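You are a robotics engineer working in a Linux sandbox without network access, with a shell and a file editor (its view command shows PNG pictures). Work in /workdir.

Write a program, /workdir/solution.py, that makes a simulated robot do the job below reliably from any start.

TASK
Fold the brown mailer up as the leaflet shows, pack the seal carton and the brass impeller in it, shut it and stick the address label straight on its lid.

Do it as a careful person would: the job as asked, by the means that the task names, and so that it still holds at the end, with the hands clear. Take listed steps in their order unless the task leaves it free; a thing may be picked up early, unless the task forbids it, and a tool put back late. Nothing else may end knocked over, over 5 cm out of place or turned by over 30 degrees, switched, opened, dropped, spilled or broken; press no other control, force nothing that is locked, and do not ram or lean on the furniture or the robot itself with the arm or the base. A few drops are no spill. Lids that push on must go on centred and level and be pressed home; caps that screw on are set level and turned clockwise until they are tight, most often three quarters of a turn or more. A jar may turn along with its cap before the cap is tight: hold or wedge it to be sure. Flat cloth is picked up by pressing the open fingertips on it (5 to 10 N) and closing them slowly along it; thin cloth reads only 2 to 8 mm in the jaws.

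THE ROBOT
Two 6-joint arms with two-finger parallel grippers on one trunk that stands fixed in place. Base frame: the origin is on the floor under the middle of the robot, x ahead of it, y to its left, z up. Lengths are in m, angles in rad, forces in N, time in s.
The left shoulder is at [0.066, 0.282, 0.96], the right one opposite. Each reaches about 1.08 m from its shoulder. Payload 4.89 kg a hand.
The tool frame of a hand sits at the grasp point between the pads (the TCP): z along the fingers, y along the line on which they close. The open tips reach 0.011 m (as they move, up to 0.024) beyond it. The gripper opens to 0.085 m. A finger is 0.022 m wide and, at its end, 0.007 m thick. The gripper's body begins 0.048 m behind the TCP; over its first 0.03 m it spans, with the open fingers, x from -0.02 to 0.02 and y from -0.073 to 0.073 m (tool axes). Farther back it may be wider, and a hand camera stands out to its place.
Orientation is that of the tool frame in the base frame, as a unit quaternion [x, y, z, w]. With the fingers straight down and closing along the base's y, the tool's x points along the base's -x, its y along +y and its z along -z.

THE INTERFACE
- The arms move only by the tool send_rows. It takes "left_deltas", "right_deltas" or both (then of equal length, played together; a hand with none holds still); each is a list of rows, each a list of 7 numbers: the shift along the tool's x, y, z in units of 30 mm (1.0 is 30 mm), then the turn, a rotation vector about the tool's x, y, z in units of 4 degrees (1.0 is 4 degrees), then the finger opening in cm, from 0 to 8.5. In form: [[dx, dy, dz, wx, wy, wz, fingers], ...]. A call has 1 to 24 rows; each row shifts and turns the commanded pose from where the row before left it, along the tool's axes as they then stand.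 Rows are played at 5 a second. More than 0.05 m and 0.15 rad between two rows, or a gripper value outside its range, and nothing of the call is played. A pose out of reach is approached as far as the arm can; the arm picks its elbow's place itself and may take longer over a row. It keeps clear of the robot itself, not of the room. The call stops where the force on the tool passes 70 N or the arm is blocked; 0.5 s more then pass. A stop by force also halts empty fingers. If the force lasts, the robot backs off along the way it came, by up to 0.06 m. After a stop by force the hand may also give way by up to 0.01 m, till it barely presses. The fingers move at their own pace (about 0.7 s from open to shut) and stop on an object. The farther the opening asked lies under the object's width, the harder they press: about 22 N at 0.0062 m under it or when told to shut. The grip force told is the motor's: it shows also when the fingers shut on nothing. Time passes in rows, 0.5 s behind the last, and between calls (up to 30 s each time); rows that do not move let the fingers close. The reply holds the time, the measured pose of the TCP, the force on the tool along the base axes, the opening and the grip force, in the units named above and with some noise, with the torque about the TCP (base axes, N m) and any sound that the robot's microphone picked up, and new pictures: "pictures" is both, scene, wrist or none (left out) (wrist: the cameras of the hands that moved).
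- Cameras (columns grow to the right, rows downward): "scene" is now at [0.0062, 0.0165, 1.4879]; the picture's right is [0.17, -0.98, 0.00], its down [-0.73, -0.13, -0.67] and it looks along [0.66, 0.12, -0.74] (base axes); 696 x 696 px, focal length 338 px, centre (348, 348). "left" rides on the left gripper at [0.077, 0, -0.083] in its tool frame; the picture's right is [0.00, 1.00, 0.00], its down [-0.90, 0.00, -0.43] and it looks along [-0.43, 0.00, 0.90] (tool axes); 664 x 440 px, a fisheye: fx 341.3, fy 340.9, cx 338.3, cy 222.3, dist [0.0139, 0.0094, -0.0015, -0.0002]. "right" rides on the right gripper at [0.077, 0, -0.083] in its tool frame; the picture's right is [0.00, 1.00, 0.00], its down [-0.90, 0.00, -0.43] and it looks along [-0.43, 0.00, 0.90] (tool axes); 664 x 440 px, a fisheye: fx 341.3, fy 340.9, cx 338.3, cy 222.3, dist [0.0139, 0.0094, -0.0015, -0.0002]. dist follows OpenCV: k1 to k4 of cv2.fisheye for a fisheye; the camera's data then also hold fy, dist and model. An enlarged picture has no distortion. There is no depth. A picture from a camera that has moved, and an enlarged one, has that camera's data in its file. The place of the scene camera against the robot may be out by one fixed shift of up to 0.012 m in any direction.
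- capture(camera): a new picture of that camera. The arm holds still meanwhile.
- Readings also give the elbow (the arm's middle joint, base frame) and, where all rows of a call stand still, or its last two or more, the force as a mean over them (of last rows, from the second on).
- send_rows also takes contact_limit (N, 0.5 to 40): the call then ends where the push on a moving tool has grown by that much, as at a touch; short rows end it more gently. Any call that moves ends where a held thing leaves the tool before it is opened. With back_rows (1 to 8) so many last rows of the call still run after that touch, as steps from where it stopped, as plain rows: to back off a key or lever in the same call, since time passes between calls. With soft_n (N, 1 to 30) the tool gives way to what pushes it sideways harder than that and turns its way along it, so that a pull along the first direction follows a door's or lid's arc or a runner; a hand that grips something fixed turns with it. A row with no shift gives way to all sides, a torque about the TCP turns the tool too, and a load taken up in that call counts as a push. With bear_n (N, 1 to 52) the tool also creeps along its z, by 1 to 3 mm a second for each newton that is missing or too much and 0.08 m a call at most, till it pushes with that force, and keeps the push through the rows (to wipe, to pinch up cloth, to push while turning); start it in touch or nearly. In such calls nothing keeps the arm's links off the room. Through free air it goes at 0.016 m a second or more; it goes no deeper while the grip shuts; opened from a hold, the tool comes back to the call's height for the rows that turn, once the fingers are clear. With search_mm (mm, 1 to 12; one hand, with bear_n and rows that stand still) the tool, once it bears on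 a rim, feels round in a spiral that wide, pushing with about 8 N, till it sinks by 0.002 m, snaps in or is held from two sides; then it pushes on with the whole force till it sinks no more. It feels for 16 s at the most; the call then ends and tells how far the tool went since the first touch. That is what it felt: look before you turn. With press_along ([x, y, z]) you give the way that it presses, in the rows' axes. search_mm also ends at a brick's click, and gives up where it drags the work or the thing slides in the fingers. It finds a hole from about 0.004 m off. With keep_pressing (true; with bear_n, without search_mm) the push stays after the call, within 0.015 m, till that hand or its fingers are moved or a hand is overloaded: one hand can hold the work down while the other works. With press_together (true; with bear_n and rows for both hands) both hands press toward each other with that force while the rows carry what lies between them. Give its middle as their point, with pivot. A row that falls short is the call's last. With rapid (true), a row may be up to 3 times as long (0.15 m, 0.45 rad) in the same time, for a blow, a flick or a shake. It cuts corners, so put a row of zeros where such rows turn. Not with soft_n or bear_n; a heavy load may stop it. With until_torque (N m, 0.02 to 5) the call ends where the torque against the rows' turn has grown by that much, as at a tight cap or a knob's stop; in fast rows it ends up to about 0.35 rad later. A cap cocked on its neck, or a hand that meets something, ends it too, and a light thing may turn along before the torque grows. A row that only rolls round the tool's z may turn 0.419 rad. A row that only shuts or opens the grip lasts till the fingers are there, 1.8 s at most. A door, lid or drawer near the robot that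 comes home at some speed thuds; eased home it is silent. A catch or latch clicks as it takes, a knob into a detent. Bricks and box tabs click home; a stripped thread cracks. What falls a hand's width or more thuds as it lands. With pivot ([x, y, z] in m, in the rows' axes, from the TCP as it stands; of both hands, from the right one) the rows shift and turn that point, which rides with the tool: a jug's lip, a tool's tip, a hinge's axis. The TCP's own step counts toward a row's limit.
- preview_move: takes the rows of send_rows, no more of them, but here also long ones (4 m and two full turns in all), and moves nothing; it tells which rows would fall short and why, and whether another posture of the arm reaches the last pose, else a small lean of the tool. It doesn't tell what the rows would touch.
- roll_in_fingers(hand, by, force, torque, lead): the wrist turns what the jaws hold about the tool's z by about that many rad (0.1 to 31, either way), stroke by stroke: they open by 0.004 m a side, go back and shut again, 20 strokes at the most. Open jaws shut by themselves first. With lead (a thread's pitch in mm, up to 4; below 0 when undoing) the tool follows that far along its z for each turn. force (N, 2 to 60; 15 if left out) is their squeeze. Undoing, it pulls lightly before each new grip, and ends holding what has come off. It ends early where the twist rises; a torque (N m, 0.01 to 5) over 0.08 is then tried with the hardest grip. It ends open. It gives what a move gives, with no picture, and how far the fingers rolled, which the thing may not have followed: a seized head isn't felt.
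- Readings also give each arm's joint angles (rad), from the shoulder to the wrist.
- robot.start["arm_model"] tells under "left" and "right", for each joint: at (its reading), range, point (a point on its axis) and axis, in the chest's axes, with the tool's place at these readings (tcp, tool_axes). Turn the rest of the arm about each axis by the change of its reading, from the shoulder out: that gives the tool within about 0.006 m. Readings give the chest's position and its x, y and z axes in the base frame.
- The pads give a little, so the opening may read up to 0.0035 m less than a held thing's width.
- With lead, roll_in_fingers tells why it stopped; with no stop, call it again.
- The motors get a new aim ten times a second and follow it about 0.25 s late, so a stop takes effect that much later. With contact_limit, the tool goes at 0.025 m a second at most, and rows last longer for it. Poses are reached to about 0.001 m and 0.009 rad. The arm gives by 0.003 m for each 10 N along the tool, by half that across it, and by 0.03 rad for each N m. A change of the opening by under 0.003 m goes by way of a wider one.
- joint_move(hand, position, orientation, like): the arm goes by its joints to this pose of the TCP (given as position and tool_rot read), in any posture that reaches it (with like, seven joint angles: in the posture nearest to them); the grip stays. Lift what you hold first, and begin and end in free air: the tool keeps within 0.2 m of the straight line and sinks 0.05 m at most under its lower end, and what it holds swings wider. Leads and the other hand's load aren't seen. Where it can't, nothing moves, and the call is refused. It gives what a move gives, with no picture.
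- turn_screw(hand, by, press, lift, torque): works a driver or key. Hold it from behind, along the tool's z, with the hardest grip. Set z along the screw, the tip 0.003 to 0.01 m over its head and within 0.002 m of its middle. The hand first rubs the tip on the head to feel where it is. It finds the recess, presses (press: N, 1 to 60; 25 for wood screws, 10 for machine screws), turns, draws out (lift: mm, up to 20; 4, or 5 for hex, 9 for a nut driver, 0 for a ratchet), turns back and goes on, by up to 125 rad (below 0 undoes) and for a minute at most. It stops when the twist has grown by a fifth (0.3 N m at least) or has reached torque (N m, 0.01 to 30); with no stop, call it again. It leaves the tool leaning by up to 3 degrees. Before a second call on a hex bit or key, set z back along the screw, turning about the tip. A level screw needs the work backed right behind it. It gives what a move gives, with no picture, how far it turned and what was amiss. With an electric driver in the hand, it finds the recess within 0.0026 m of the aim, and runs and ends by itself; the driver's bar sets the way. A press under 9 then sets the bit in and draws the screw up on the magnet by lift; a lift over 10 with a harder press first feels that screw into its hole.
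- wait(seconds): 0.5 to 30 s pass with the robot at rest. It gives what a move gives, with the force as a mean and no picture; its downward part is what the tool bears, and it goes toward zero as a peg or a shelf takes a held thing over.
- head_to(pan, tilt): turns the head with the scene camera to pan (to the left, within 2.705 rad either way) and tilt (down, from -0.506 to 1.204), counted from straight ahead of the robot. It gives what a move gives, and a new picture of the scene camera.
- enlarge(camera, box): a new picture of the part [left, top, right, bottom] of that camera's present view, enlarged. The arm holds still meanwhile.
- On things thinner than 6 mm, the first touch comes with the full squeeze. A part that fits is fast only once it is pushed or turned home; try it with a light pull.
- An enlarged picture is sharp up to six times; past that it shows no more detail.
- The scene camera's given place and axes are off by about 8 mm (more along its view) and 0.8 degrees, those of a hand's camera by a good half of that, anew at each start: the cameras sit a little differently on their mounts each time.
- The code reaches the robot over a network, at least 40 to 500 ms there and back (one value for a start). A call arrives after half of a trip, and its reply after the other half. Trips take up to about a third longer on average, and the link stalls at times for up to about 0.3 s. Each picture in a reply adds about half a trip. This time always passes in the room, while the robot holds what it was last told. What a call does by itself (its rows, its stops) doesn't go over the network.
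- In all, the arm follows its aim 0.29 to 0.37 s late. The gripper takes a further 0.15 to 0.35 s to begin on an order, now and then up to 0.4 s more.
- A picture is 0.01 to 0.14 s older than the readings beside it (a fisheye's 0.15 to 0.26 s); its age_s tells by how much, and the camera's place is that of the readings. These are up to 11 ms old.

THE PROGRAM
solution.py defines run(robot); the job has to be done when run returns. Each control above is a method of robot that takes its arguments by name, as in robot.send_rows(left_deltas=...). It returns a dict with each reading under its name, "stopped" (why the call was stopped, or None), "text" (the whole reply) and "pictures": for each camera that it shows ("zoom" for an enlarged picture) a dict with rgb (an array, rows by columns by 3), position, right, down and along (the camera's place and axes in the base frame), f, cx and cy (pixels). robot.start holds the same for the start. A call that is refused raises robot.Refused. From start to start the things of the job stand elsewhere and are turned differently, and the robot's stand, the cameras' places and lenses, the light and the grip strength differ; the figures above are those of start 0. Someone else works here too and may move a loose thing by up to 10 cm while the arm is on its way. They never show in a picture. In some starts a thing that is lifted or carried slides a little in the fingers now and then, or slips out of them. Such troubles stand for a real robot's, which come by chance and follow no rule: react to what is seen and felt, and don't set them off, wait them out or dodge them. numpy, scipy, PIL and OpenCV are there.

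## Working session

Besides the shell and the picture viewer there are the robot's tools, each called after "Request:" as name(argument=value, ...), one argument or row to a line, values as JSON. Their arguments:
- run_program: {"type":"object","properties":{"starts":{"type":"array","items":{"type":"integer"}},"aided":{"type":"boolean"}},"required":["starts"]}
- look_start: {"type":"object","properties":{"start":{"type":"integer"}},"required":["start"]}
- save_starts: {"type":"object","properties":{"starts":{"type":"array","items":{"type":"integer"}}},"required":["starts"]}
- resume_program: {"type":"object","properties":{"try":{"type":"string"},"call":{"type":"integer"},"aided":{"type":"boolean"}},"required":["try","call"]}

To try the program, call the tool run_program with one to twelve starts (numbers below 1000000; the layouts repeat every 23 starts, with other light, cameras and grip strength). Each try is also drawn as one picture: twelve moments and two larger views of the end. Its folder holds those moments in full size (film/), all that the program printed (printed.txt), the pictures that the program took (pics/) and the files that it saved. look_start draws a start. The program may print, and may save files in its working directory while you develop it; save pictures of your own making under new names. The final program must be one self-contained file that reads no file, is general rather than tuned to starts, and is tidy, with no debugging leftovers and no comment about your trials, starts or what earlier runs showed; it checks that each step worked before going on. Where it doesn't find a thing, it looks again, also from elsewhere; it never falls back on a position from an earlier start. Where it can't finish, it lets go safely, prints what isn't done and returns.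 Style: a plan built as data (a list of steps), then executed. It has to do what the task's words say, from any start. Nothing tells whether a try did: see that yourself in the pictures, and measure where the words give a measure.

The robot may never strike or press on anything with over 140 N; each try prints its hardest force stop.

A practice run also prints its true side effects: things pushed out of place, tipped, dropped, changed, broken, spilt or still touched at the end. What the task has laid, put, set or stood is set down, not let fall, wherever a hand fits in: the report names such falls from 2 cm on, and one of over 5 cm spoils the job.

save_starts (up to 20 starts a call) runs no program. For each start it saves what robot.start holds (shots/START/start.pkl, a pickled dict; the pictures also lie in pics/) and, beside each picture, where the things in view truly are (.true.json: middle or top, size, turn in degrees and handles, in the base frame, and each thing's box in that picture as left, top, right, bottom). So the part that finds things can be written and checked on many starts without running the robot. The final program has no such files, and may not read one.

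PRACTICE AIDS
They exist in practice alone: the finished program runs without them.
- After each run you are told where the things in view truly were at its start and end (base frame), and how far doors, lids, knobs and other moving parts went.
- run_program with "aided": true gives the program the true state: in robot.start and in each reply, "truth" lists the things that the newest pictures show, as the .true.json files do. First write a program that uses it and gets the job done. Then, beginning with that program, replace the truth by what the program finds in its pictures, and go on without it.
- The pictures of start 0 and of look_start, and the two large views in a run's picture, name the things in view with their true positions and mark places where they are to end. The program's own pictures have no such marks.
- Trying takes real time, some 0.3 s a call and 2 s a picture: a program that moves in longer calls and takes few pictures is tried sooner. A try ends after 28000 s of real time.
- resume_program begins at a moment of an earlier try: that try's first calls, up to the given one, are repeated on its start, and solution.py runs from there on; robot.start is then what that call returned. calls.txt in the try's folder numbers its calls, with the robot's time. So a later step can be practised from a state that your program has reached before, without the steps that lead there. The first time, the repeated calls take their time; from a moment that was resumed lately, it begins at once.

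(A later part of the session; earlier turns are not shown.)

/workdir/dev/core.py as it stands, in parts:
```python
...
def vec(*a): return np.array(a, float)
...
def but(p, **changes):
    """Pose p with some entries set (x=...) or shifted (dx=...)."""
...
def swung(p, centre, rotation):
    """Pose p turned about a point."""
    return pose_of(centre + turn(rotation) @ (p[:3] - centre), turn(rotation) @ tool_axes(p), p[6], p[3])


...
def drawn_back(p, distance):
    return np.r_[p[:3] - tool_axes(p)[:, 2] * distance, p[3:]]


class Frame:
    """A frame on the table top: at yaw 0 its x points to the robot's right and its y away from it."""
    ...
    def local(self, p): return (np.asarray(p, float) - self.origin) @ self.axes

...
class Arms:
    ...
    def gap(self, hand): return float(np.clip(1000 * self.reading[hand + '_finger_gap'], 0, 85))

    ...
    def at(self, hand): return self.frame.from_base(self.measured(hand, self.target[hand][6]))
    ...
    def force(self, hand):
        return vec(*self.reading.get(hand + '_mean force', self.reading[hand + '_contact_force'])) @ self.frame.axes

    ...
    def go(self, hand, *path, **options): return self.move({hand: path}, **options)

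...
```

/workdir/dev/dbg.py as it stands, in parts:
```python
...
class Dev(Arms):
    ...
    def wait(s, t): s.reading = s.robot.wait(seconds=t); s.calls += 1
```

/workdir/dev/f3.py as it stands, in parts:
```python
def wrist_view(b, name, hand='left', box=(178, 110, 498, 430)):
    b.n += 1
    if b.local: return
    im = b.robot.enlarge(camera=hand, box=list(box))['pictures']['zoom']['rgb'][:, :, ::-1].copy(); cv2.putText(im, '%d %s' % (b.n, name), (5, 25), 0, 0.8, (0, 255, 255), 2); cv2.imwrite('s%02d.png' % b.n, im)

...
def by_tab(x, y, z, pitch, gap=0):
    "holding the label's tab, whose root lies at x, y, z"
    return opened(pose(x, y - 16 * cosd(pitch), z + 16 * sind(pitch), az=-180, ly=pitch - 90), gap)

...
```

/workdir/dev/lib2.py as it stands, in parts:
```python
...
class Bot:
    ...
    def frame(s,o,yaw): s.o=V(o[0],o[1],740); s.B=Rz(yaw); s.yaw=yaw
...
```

Request:
run_program(
  starts=[0,9,12,7],
  aided=true,
)

```text
start 0: the program ran to its end; ended at 23 s after 13 calls; force stops 0; side effects: ml label is still touched; picture: runs/036_start0/film.png
truly, at the start (base frame, m): brown mailer middle [0.724, 0.101, 0.741], turned -103.0 degrees; seal carton middle [0.834, -0.19, 0.749], turned -50.0 degrees; brown mailer inside top [0.728, 0.1, 0.743], turned -103.0 degrees; brass impeller middle [0.728, -0.191, 0.749], turned 21.0 degrees; address label middle [0.857, 0.378, 0.815], turned -76.0 degrees; brown mailer left front ear middle [0.666, 0.233, 0.741], turned to -0.0 degrees (shut 90.0, open 0.0); brown mailer left inner wall middle [0.769, 0.29, 0.741], turned to 0.0 degrees (shut 90.0, open 0.0); brown mailer left wall top middle [0.761, 0.257, 0.741], turned to 0.0 degrees (shut 90.0, open 0.0); brown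 mailer left outer wall middle [0.753, 0.223, 0.741], turned to -0.0 degrees (shut 90.0, open 0.0); brown mailer front wall middle [0.639, 0.122, 0.741], turned to 0.0 degrees (shut 90.0, open 0.0); label feeder middle [0.891, 0.387, 0.777], turned -76.0 degrees; brown mailer left back ear middle [0.835, 0.193, 0.741], turned to 0.0 degrees (shut 90.0, open 0.0); brown mailer right inner wall middle [0.679, -0.088, 0.741], turned to 0.0 degrees (shut 90.0, open 0.0); brown mailer right wall top middle [0.687, -0.054, 0.741], turned to 0.0 degrees (shut 90.0, open 0.0); brown mailer right front ear middle [0.613, 0.009, 0.741], turned to -0.0 degrees (shut 90.0, open 0.0); brown mailer right outer wall middle [0.695, -0.02, 0.741], turned to -0.0 degrees (shut 90.0, open 0.0)
truly, at the end (base frame, m): brown mailer middle [0.724, 0.101, 0.741], turned -103.0 degrees; seal carton middle [0.834, -0.19, 0.749], turned -50.0 degrees; brown mailer inside top [0.728, 0.1, 0.743], turned -103.0 degrees; brass impeller middle [0.728, -0.191, 0.749], turned 21.0 degrees; address label middle [0.856, 0.379, 0.831], turned -77.0 degrees; label feeder middle [0.89, 0.387, 0.777], turned -77.0 degrees; brown mailer left inner wall middle [0.769, 0.29, 0.741], turned to 0.0 degrees (shut 90.0, open 0.0); brown mailer left wall top middle [0.761, 0.257, 0.741], turned to 0.0 degrees (shut 90.0, open 0.0); brown mailer left outer wall middle [0.753, 0.223, 0.741], turned to -0.0 degrees (shut 90.0, open 0.0); brown mailer left back ear middle [0.835, 0.193, 0.741], turned to 0.0 degrees (shut 90.0, open 0.0); brown mailer left front ear middle [0.666, 0.233, 0.741], turned to -0.0 degrees (shut 90.0, open 0.0); brown mailer left lid wing middle [0.919, 0.163, 0.741], turned to 0.0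 degrees (shut 90.0, open 0.0); brown mailer back wall middle [0.81, 0.081, 0.741], turned to -0.0 degrees (shut 90.0, open 0.0); brown mailer lid middle [0.894, 0.061, 0.741], turned to -0.0 degrees (shut 90.0, open 0.0); brown mailer front wall middle [0.639, 0.122, 0.741], turned to 0.0 degrees (shut 90.0, open 0.0); brown mailer right inner wall middle [0.679, -0.088, 0.741], turned to 0.0 degrees (shut 90.0, open 0.0)
truly, parts that move: brown mailer left front ear turns from 90 (shut) to 0 (open) degrees: -0 at the start, -0 to -0 on the way, -0 at the end; brown mailer left inner wall turns from 90 (shut) to 0 (open) degrees: 0 at the start, 0 to 0 on the way, 0 at the end; brown mailer left wall top turns from 90 (shut) to 0 (open) degrees: 0 at the start, 0 to 0 on the way, 0 at the end; brown mailer left outer wall turns from 90 (shut) to 0 (open) degrees: -0 at the start, -0 to -0 on the way, -0 at the end; brown mailer front wall turns from 90 (shut) to 0 (open) degrees: 0 at the start, 0 to 0 on the way, 0 at the end; brown mailer left back ear turns from 90 (shut) to 0 (open) degrees: 0 at the start, 0 to 0 on the way, 0 at the end; brown mailer right inner wall turns from 90 (shut) to 0 (open) degrees: 0 at the start, 0 to 0 on the way, 0 at the end; brown mailer right wall top turns from 90 (shut) to 0 (open) degrees: 0 at the start, 0 to 0 on the way, 0 at the end
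pitch 90
shut t=9 L[ -0.4 -29.   83.5] F[ 0.1 -0.   0. ] 
up t=12 L[ -0.4 -16.4  90. ] F[-0.6  1.2 -2.8] 
arc 4 t=14 L[ -0.2 -16.2  90.3] F[ 1.   0.2 -7.7] 
     [  0.  -15.7  93.2] [('address', array([ 0.,  0., 91.]), 0), ('label f', array([-1., 35., 37.]), 0)]
arc 8 t=15 L[ -0.3 -16.1  91.3] F[  2.8   0.5 -11.4] 
     [  0.  -15.5  95.4] [('address', array([ 0.,  0., 91.]), 0), ('label f', array([-1., 35., 38.]), 0)]
arc 12 t=17 L[ -0.3 -14.9  93.5] F[  1.5   2.5 -12.5] 
     [  0.  -15.1  97.6] [('address', array([-1.,  1., 93.]), 1), ('label f', array([-0., 36., 39.]), 1)]
arc 16 t=19 L[ -0.3 -13.6  95.5] F[  1.2   2.6 -12.4] 
     [  0.  -14.6  99.7] [('address', array([-0.,  2., 94.]), 2), ('label f', array([-0., 36., 40.]), 2)]
arc 21 t=21 L[ -1.1 -13.2  97.8] F[  1.9   3.7 -13.7] 
     [  0.  -13.7 102.4] [('address', array([-1.,  3., 95.]), 3), ('label f', array([-1., 36., 40.]), 3)]

start 9: the program ran to its end; ended at 18 s after 10 calls; force stops 0; side effects: ml label is still touched; picture: runs/036_start9/film.png
truly, at the start (base frame, m): brown mailer middle [0.729, 0.074, 0.741], turned -101.0 degrees; seal carton middle [0.762, -0.312, 0.749], turned -167.0 degrees; brown mailer inside top [0.733, 0.073, 0.743], turned -101.0 degrees; brass impeller middle [0.876, -0.177, 0.749], turned 13.0 degrees; address label middle [0.858, 0.358, 0.815], turned -105.0 degrees; brown mailer left front ear middle [0.667, 0.204, 0.741], turned to -0.0 degrees (shut 90.0, open 0.0); brown mailer left inner wall middle [0.768, 0.265, 0.741], turned to 0.0 degrees (shut 90.0, open 0.0); brown mailer left wall top middle [0.761, 0.231, 0.741], turned to 0.0 degrees (shut 90.0, open 0.0); brown mailer left outer wall middle [0.754, 0.197, 0.741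], turned to -0.0 degrees (shut 90.0, open 0.0); brown mailer right inner wall middle [0.691, -0.116, 0.741], turned to 0.0 degrees (shut 90.0, open 0.0); brown mailer right wall top middle [0.698, -0.082, 0.741], turned to 0.0 degrees (shut 90.0, open 0.0); brown mailer front wall middle [0.643, 0.092, 0.741], turned to 0.0 degrees (shut 90.0, open 0.0); brown mailer right outer wall middle [0.705, -0.048, 0.741], turned to -0.0 degrees (shut 90.0, open 0.0); label feeder middle [0.892, 0.349, 0.777], turned -105.0 degrees; brown mailer left back ear middle [0.837, 0.17, 0.741], turned to 0.0 degrees (shut 90.0, open 0.0); brown mailer right back ear middle [0.791, -0.056, 0.741], turned to 0.0 degrees (shut 90.0, open 0.0)
truly, at the end (base frame, m): brown mailer middle [0.729, 0.074, 0.741], turned -101.0 degrees; seal carton middle [0.762, -0.312, 0.749], turned -167.0 degrees; brown mailer inside top [0.733, 0.073, 0.743], turned -101.0 degrees; brass impeller middle [0.876, -0.177, 0.749], turned 13.0 degrees; address label middle [0.858, 0.357, 0.824], turned -105.0 degrees; label feeder middle [0.892, 0.348, 0.777], turned -105.0 degrees; brown mailer left inner wall middle [0.768, 0.265, 0.741], turned to 0.0 degrees (shut 90.0, open 0.0); brown mailer left wall top middle [0.761, 0.231, 0.741], turned to 0.0 degrees (shut 90.0, open 0.0); brown mailer left outer wall middle [0.754, 0.197, 0.741], turned to -0.0 degrees (shut 90.0, open 0.0); brown mailer left back ear middle [0.837, 0.17, 0.741], turned to 0.0 degrees (shut 90.0, open 0.0); brown mailer left front ear middle [0.667, 0.204, 0.741], turned to -0.0 degrees (shut 90.0, open 0.0); brown mailer left lid wing middle [0.922, 0.143, 0.741], turned to 0.0 degrees (shut 90.0, open 0.0); brown mailer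 right inner wall middle [0.691, -0.116, 0.741], turned to 0.0 degrees (shut 90.0, open 0.0); brown mailer back wall middle [0.816, 0.057, 0.741], turned to -0.0 degrees (shut 90.0, open 0.0); brown mailer right wall top middle [0.698, -0.082, 0.741], turned to 0.0 degrees (shut 90.0, open 0.0); brown mailer front wall middle [0.643, 0.092, 0.741], turned to 0.0 degrees (shut 90.0, open 0.0)
truly, parts that move: brown mailer left front ear turns from 90 (shut) to 0 (open) degrees: -0 at the start, -0 to -0 on the way, -0 at the end; brown mailer left inner wall turns from 90 (shut) to 0 (open) degrees: 0 at the start, 0 to 0 on the way, 0 at the end; brown mailer left wall top turns from 90 (shut) to 0 (open) degrees: 0 at the start, 0 to 0 on the way, 0 at the end; brown mailer left outer wall turns from 90 (shut) to 0 (open) degrees: -0 at the start, -0 to -0 on the way, -0 at the end; brown mailer right inner wall turns from 90 (shut) to 0 (open) degrees: 0 at the start, 0 to 0 on the way, 0 at the end; brown mailer right wall top turns from 90 (shut) to 0 (open) degrees: 0 at the start, 0 to 0 on the way, 0 at the end; brown mailer front wall turns from 90 (shut) to 0 (open) degrees: 0 at the start, 0 to 0 on the way, 0 at the end; brown mailer right outer wall turns from 90 (shut) to 0 (open) degrees: -0 at the start, -0 to -0 on the way, -0 at the end
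pitch 32
shut t=10 L[  0.9 -29.4  83.7] F[-0.4  1.2  1.8] 
up t=11 L[  0.9 -29.3  83.6] F[-0.3  2.   2.4] 
arc 4 t=13 L[  1.1 -28.8  83.8] F[ 0.4  0.7 -4. ] 
     [  0.  -29.3  85.7] [('address', array([ 0.,  0., 84.]), 0), ('label f', array([-0., 35., 37.]), 0)]
arc 8 t=15 L[  1.2 -28.2  85.6] F[ -0.3   1.4 -11.9] g1.2 
     [  0.  -29.1  87.9] [('address', array([ 0.,  0., 84.]), 0), ('label f', array([-0., 35., 38.]), 0)]
arc 12 t=16 L[  1.4 -27.4  86.8] F[ -1.3   3.3 -13. ] g1.2 
     [  0.  -28.7  90.1] [('address', array([ 1.,  1., 86.]), 1), ('label f', array([ 1., 36., 38.]), 1)]

start 12: the program ran to its end; ended at 28 s after 13 calls; force stops 0; side effects: ml label is still touched; picture: runs/036_start12/film.png
truly, at the start (base frame, m): brown mailer middle [0.741, -0.012, 0.741], turned -84.0 degrees; seal carton middle [0.832, -0.349, 0.749], turned -5.0 degrees; brown mailer inside top [0.745, -0.012, 0.743], turned -84.0 degrees; brass impeller middle [0.912, -0.222, 0.749], turned 125.0 degrees; address label middle [0.89, 0.386, 0.815], turned -94.0 degrees; brown mailer left inner wall middle [0.722, 0.181, 0.741], turned to 0.0 degrees (shut 90.0, open 0.0); brown mailer left front ear middle [0.643, 0.094, 0.741], turned to -0.0 degrees (shut 90.0, open 0.0); brown mailer left wall top middle [0.725, 0.147, 0.741], turned to 0.0 degrees (shut 90.0, open 0.0); brown mailer left outer wall middle [0.729, 0.112, 0.741], turned to -0.0 degrees (shut 90.0, open 0.0); brown mailer right inner wall middle [0.76, -0.206, 0.741], turned to 0.0 degrees (shut 90.0, open 0.0); brown mailer right front ear middle [0.666, -0.135, 0.741], turned to -0.0 degrees (shut 90.0, open 0.0); brown mailer right wall top middle [0.756, -0.172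, 0.741], turned to 0.0 degrees (shut 90.0, open 0.0); brown mailer right outer wall middle [0.753, -0.137, 0.741], turned to -0.0 degrees (shut 90.0, open 0.0); brown mailer left back ear middle [0.816, 0.11, 0.741], turned to 0.0 degrees (shut 90.0, open 0.0); brown mailer front wall middle [0.654, -0.021, 0.741], turned to -0.0 degrees (shut 90.0, open 0.0); brown mailer right back ear middle [0.838, -0.119, 0.741], turned to 0.0 degrees (shut 90.0, open 0.0)
truly, at the end (base frame, m): brown mailer middle [0.741, -0.012, 0.741], turned -84.0 degrees; seal carton middle [0.832, -0.349, 0.749], turned -5.0 degrees; brown mailer inside top [0.745, -0.012, 0.743], turned -84.0 degrees; brass impeller middle [0.912, -0.222, 0.749], turned 125.0 degrees; address label middle [0.89, 0.386, 0.83], turned -94.0 degrees; label feeder middle [0.926, 0.384, 0.777], turned -94.0 degrees; brown mailer left inner wall middle [0.722, 0.181, 0.741], turned to 0.0 degrees (shut 90.0, open 0.0); brown mailer left lid wing middle [0.905, 0.109, 0.741], turned to 0.0 degrees (shut 90.0, open 0.0); brown mailer left back ear middle [0.816, 0.11, 0.741], turned to 0.0 degrees (shut 90.0, open 0.0); brown mailer left wall top middle [0.725, 0.147, 0.741], turned to 0.0 degrees (shut 90.0, open 0.0); brown mailer left outer wall middle [0.729, 0.112, 0.741], turned to -0.0 degrees (shut 90.0, open 0.0); brown mailer right inner wall middle [0.76, -0.206, 0.741], turned to 0.0 degrees (shut 90.0, open 0.0); brown mailer right front ear middle [0.666, -0.135, 0.741], turned to -0.0 degrees (shut 90.0, open 0.0); brown mailer right wall top middle [0.756, -0.172, 0.741], turned to 0.0 degrees (shut 90.0, open 0.0); brown mailer right outer wall middle [0.753, -0.137, 0.741], turned to -0.0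 degrees (shut 90.0, open 0.0); brown mailer left front ear middle [0.643, 0.094, 0.741], turned to -0.0 degrees (shut 90.0, open 0.0)
truly, parts that move: brown mailer left inner wall turns from 90 (shut) to 0 (open) degrees: 0 at the start, 0 to 0 on the way, 0 at the end; brown mailer left front ear turns from 90 (shut) to 0 (open) degrees: -0 at the start, -0 to -0 on the way, -0 at the end; brown mailer left wall top turns from 90 (shut) to 0 (open) degrees: 0 at the start, 0 to 0 on the way, 0 at the end; brown mailer left outer wall turns from 90 (shut) to 0 (open) degrees: -0 at the start, -0 to -0 on the way, -0 at the end; brown mailer right inner wall turns from 90 (shut) to 0 (open) degrees: 0 at the start, 0 to 0 on the way, 0 at the end; brown mailer right front ear turns from 90 (shut) to 0 (open) degrees: -0 at the start, -0 to -0 on the way, -0 at the end; brown mailer right wall top turns from 90 (shut) to 0 (open) degrees: 0 at the start, 0 to 0 on the way, 0 at the end; brown mailer right outer wall turns from 90 (shut) to 0 (open) degrees: -0 at the start, -0 to -0 on the way, -0 at the end
pitch 112
shut t=11 L[  0.8 -28.9  84.1] F[ 0.3 -0.3 -0. ] 
  !! left hand out of reach, approached as far as the arm can: row 10 (row 10: joint 3 at its end (1 is at the shoulder); short by 0.002 m and 0.052 rad)
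up t=14 L[  0.5 -10.7  89.8] F[-0.7 -1.2 -2.6] 
arc 4 t=16 L[  0.4 -10.6  90. ] F[ 0.1 -2.9 -6.6] 
     [ 0.  -9.7 92. ] [('address', array([ 0.,  0., 90.]), 0), ('label f', array([-1., 36., 37.]), 0)]
arc 8 t=18 L[ 0.5 -9.6 92. ] F[ 0.2 -1.8 -9.3] 
     [ 0.  -9.5 94.2] [('address', array([-0.,  2., 92.]), 1), ('label f', array([ 0., 36., 38.]), 1)]
arc 12 t=20 L[ 0.5 -8.9 93.6] F[  0.    1.4 -11.7] 
     [ 0.  -9.1 96.4] [('address', array([-0.,  2., 93.]), 2), ('label f', array([ 0., 37., 39.]), 2)]
arc 16 t=22 L[ 0.8 -8.4 94.8] F[  0.1   2.6 -12.6] 
     [ 0.  -8.6 98.6] [('address', array([-0.,  3., 93.]), 2), ('label f', array([ 0., 37., 40.]), 2)]
arc 21 t=25 L[ 0.6 -8.  97.7] F[  0.1   3.8 -13.7] 
     [  0.   -7.7 101.2] [('address', array([-0.,  4., 95.]), 3), ('label f', array([-1., 38., 41.]), 3)]

start 7: the program ran to its end; ended at 29 s after 14 calls; force stops 0; side effects: ml label is still touched; picture: runs/036_start7/film.png
truly, at the start (base frame, m): brown mailer middle [0.718, 0.066, 0.741], turned -94.0 degrees; seal carton middle [0.766, -0.3, 0.749], turned 39.0 degrees; brown mailer inside top [0.722, 0.066, 0.743], turned -94.0 degrees; brass impeller middle [0.911, -0.233, 0.749], turned 105.0 degrees; address label middle [0.809, 0.376, 0.815], turned -110.0 degrees; brown mailer left front ear middle [0.639, 0.187, 0.741], turned to -0.0 degrees (shut 90.0, open 0.0); brown mailer front wall middle [0.63, 0.072, 0.741], turned to 0.0 degrees (shut 90.0, open 0.0); scrap tray middle [0.73, -0.52, 0.755], turned -90.0 degrees; brown mailer right inner wall middle [0.704, -0.128, 0.741], turned to 0.0 degrees (shut 90.0, open 0.0); brown mailer left outer wall middle [0.726, 0.191, 0.741], turned to -0.0 degrees (shut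 90.0, open 0.0); brown mailer left wall top middle [0.728, 0.226, 0.741], turned to 0.0 degrees (shut 90.0, open 0.0); brown mailer left inner wall middle [0.731, 0.26, 0.741], turned to 0.0 degrees (shut 90.0, open 0.0); brown mailer right wall top middle [0.707, -0.093, 0.741], turned to 0.0 degrees (shut 90.0, open 0.0); brown mailer right outer wall middle [0.709, -0.059, 0.741], turned to -0.0 degrees (shut 90.0, open 0.0); brown mailer right front ear middle [0.623, -0.043, 0.741], turned to -0.0 degrees (shut 90.0, open 0.0); brown mailer right back ear middle [0.796, -0.054, 0.741], turned to 0.0 degrees (shut 90.0, open 0.0)
truly, at the end (base frame, m): brown mailer middle [0.718, 0.066, 0.741], turned -94.0 degrees; seal carton middle [0.766, -0.3, 0.749], turned 39.0 degrees; brown mailer inside top [0.722, 0.066, 0.743], turned -94.0 degrees; brass impeller middle [0.911, -0.233, 0.749], turned 105.0 degrees; address label middle [0.809, 0.376, 0.829], turned -110.0 degrees; label feeder middle [0.842, 0.364, 0.777], turned -110.0 degrees; brown mailer left inner wall middle [0.731, 0.26, 0.741], turned to 0.0 degrees (shut 90.0, open 0.0); brown mailer left wall top middle [0.728, 0.226, 0.741], turned to 0.0 degrees (shut 90.0, open 0.0); brown mailer left outer wall middle [0.726, 0.191, 0.741], turned to -0.0 degrees (shut 90.0, open 0.0); brown mailer left back ear middle [0.812, 0.175, 0.741], turned to 0.0 degrees (shut 90.0, open 0.0); brown mailer left front ear middle [0.639, 0.187, 0.741], turned to -0.0 degrees (shut 90.0, open 0.0); brown mailer left lid wing middle [0.899, 0.159, 0.741], turned to 0.0 degrees (shut 90.0, open 0.0); scrap tray middle [0.73, -0.52, 0.755], turned -90.0 degrees; brown mailer right inner wall middle [0.704, -0.128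, 0.741], turned to 0.0 degrees (shut 90.0, open 0.0); brown mailer back wall middle [0.805, 0.06, 0.741], turned to -0.0 degrees (shut 90.0, open 0.0); brown mailer right wall top middle [0.707, -0.093, 0.741], turned to 0.0 degrees (shut 90.0, open 0.0)
truly, parts that move: brown mailer left front ear turns from 90 (shut) to 0 (open) degrees: -0 at the start, -0 to -0 on the way, -0 at the end; brown mailer front wall turns from 90 (shut) to 0 (open) degrees: 0 at the start, 0 to 0 on the way, 0 at the end; brown mailer right inner wall turns from 90 (shut) to 0 (open) degrees: 0 at the start, 0 to 0 on the way, 0 at the end; brown mailer left outer wall turns from 90 (shut) to 0 (open) degrees: -0 at the start, -0 to -0 on the way, -0 at the end; brown mailer left wall top turns from 90 (shut) to 0 (open) degrees: 0 at the start, 0 to 0 on the way, 0 at the end; brown mailer left inner wall turns from 90 (shut) to 0 (open) degrees: 0 at the start, 0 to 0 on the way, 0 at the end; brown mailer right wall top turns from 90 (shut) to 0 (open) degrees: 0 at the start, 0 to 0 on the way, 0 at the end; brown mailer right outer wall turns from 90 (shut) to 0 (open) degrees: -0 at the start, -0 to -0 on the way, -0 at the end
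pitch 60
shut t=11 L[ -0.6 -29.8  84.1] F[-0.1  0.5  0.6] 
up t=14 L[ -0.3 -24.6  89.9] F[-1.9  0.1  3.7] 
arc 4 t=16 L[ -0.3 -24.4  90. ] F[-0.6  0.7 -1.6] 
     [  0.  -23.7  91.1] [('address', array([ 0.,  0., 89.]), 0), ('label f', array([-0., 35., 37.]), 0)]
arc 8 t=18 L[ -0.3 -24.3  90.6] F[-0.  -0.7 -8.2] 
     [  0.  -23.5  93.3] [('address', array([ 0.,  0., 89.]), 0), ('label f', array([-0., 35., 37.]), 0)]
arc 12 t=20 L[ -0.4 -23.1  92.1] F[  0.3  -0.5 -10.4] 
     [  0.  -23.1  95.4] [('address', array([-0.,  1., 90.]), 1), ('label f', array([-0., 36., 38.]), 1)]
arc 16 t=22 L[ -0.2 -22.   93.9] F[  0.2   1.1 -11.4] 
     [  0.  -22.6  97.6] [('address', array([ 0.,  2., 92.]), 2), ('label f', array([ 1., 36., 39.]), 2)]
arc 21 t=24 L[ -0.3 -20.5  96.1] F[  0.6   2.5 -12.6] 
     [  0.  -21.7 100.2] [('address', array([-0.,  4., 93.]), 3), ('label f', array([ 0., 37., 40.]), 3)]
arc 28 t=26 L[ -0.3 -18.9  98.6] F[  0.5   3.8 -14. ] 
     [  0.  -20.1 103.7] [('address', array([ 0.,  5., 95.]), 4), ('label f', array([-0., 38., 42.]), 4)]
```

```bash
cd /workdir/dev; cat > f4.py <<'EOF'

def lab(b): return ' '.join('%s%s/%d' % (t['name'][0], b.frame.local(1000 * np.array(t['centre'])).round(), t['tilt']) for t in b.reading['truth'] if 'label' in t['name'])
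def peel_test(b, hand):
    hand = 'left'; t = [t for t in b.robot.start['truth'] if 'address' in t['name']][0]; b.frame = Frame(1000 * t['centre'][0], 1000 * t['centre'][1], t['yaw'] + 90)
    mode = {-76: 'dwell', -105: 'corner', -94: 'draw', -110: 'twist'}[int(t['yaw'])]; print('mode', mode); X = 34 if mode == 'corner' else 0
    g = lambda pitch, gap=0, dy=0, dz=0: by_tab(X, -15.8 + dy, 75 + dz, pitch, gap)
    def rep(n): print(n, 't%.0f' % b.reading['time_s'], b.at(hand)[:3], 'F', b.force(hand), 'M', 10 * vec(*b.reading['left_moment']) @ b.frame.axes, 'g%.1f' % b.gap(hand), lab(b))
    b.go(hand, but(drawn_back(g(32, 46), 70), dz=30), drawn_back(g(32, 46), 40)); b.go(hand, g(32, 46), step=15, still=1)
    b.go(hand, g(32, 10), still=1); b.go(hand, g(32), still=4); b.robot.capture(camera='left'); rep('shut')
    def to(n, p, **k): b.go(hand, p, **{'step': 3, 'still': 3, **k}); rep(n)
    if mode == 'dwell':
        to('90', g(90), step=45); to('lift', g(90, 0, 2, 4))
        for i in range(3): b.wait(7); rep('wait')
        for d in (6, 12, 18, 24, 30): to('tip %d' % d, g(90, 0, 3 + 0.75 * d, 3 + d)); b.wait(2)
    if mode == 'corner':
        for d in (3, 6, 10): to('up %d' % d, g(32, 0, 0, d))
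        wrist_view(b, 'up'); to('back', g(32)); to('90', g(90), step=45)
        for d in (3, 6, 10, 16, 24): to('up %d' % d, g(90, 0, 0.6 * d, d))
    if mode == 'draw':
        for d in (2, 4, 6, 10, 16, 26): to('out %d' % d, g(32, 0, -d, 0))
        for d in (3, 6, 10): to('up %d' % d, g(32, 0, -26, d))
    if mode == 'twist':
        c = vec(0, -15.8, 75)
        for a in (3, 6, 10, -6): to('roll %d' % a, swung(g(32), c, [0, a, 0]), swing=2)
        for a in (0, 4, 8, -6, 0): to('yaw %d' % a, swung(g(32), c, [0, 0, a]), swing=2)
        to('60', g(60), step=45); to('jerk', g(60, 0, 15, 30), step=45); to('back', g(60))
    wrist_view(b, 'end')
def run(robot):
    b = Dev(robot); peel_test(b, 0)
EOF
cd ..; cat dev/core.py dev/dbg.py dev/f1.py dev/f2.py dev/f3.py dev/f4.py > solution.py
```

```text
(no output)
```

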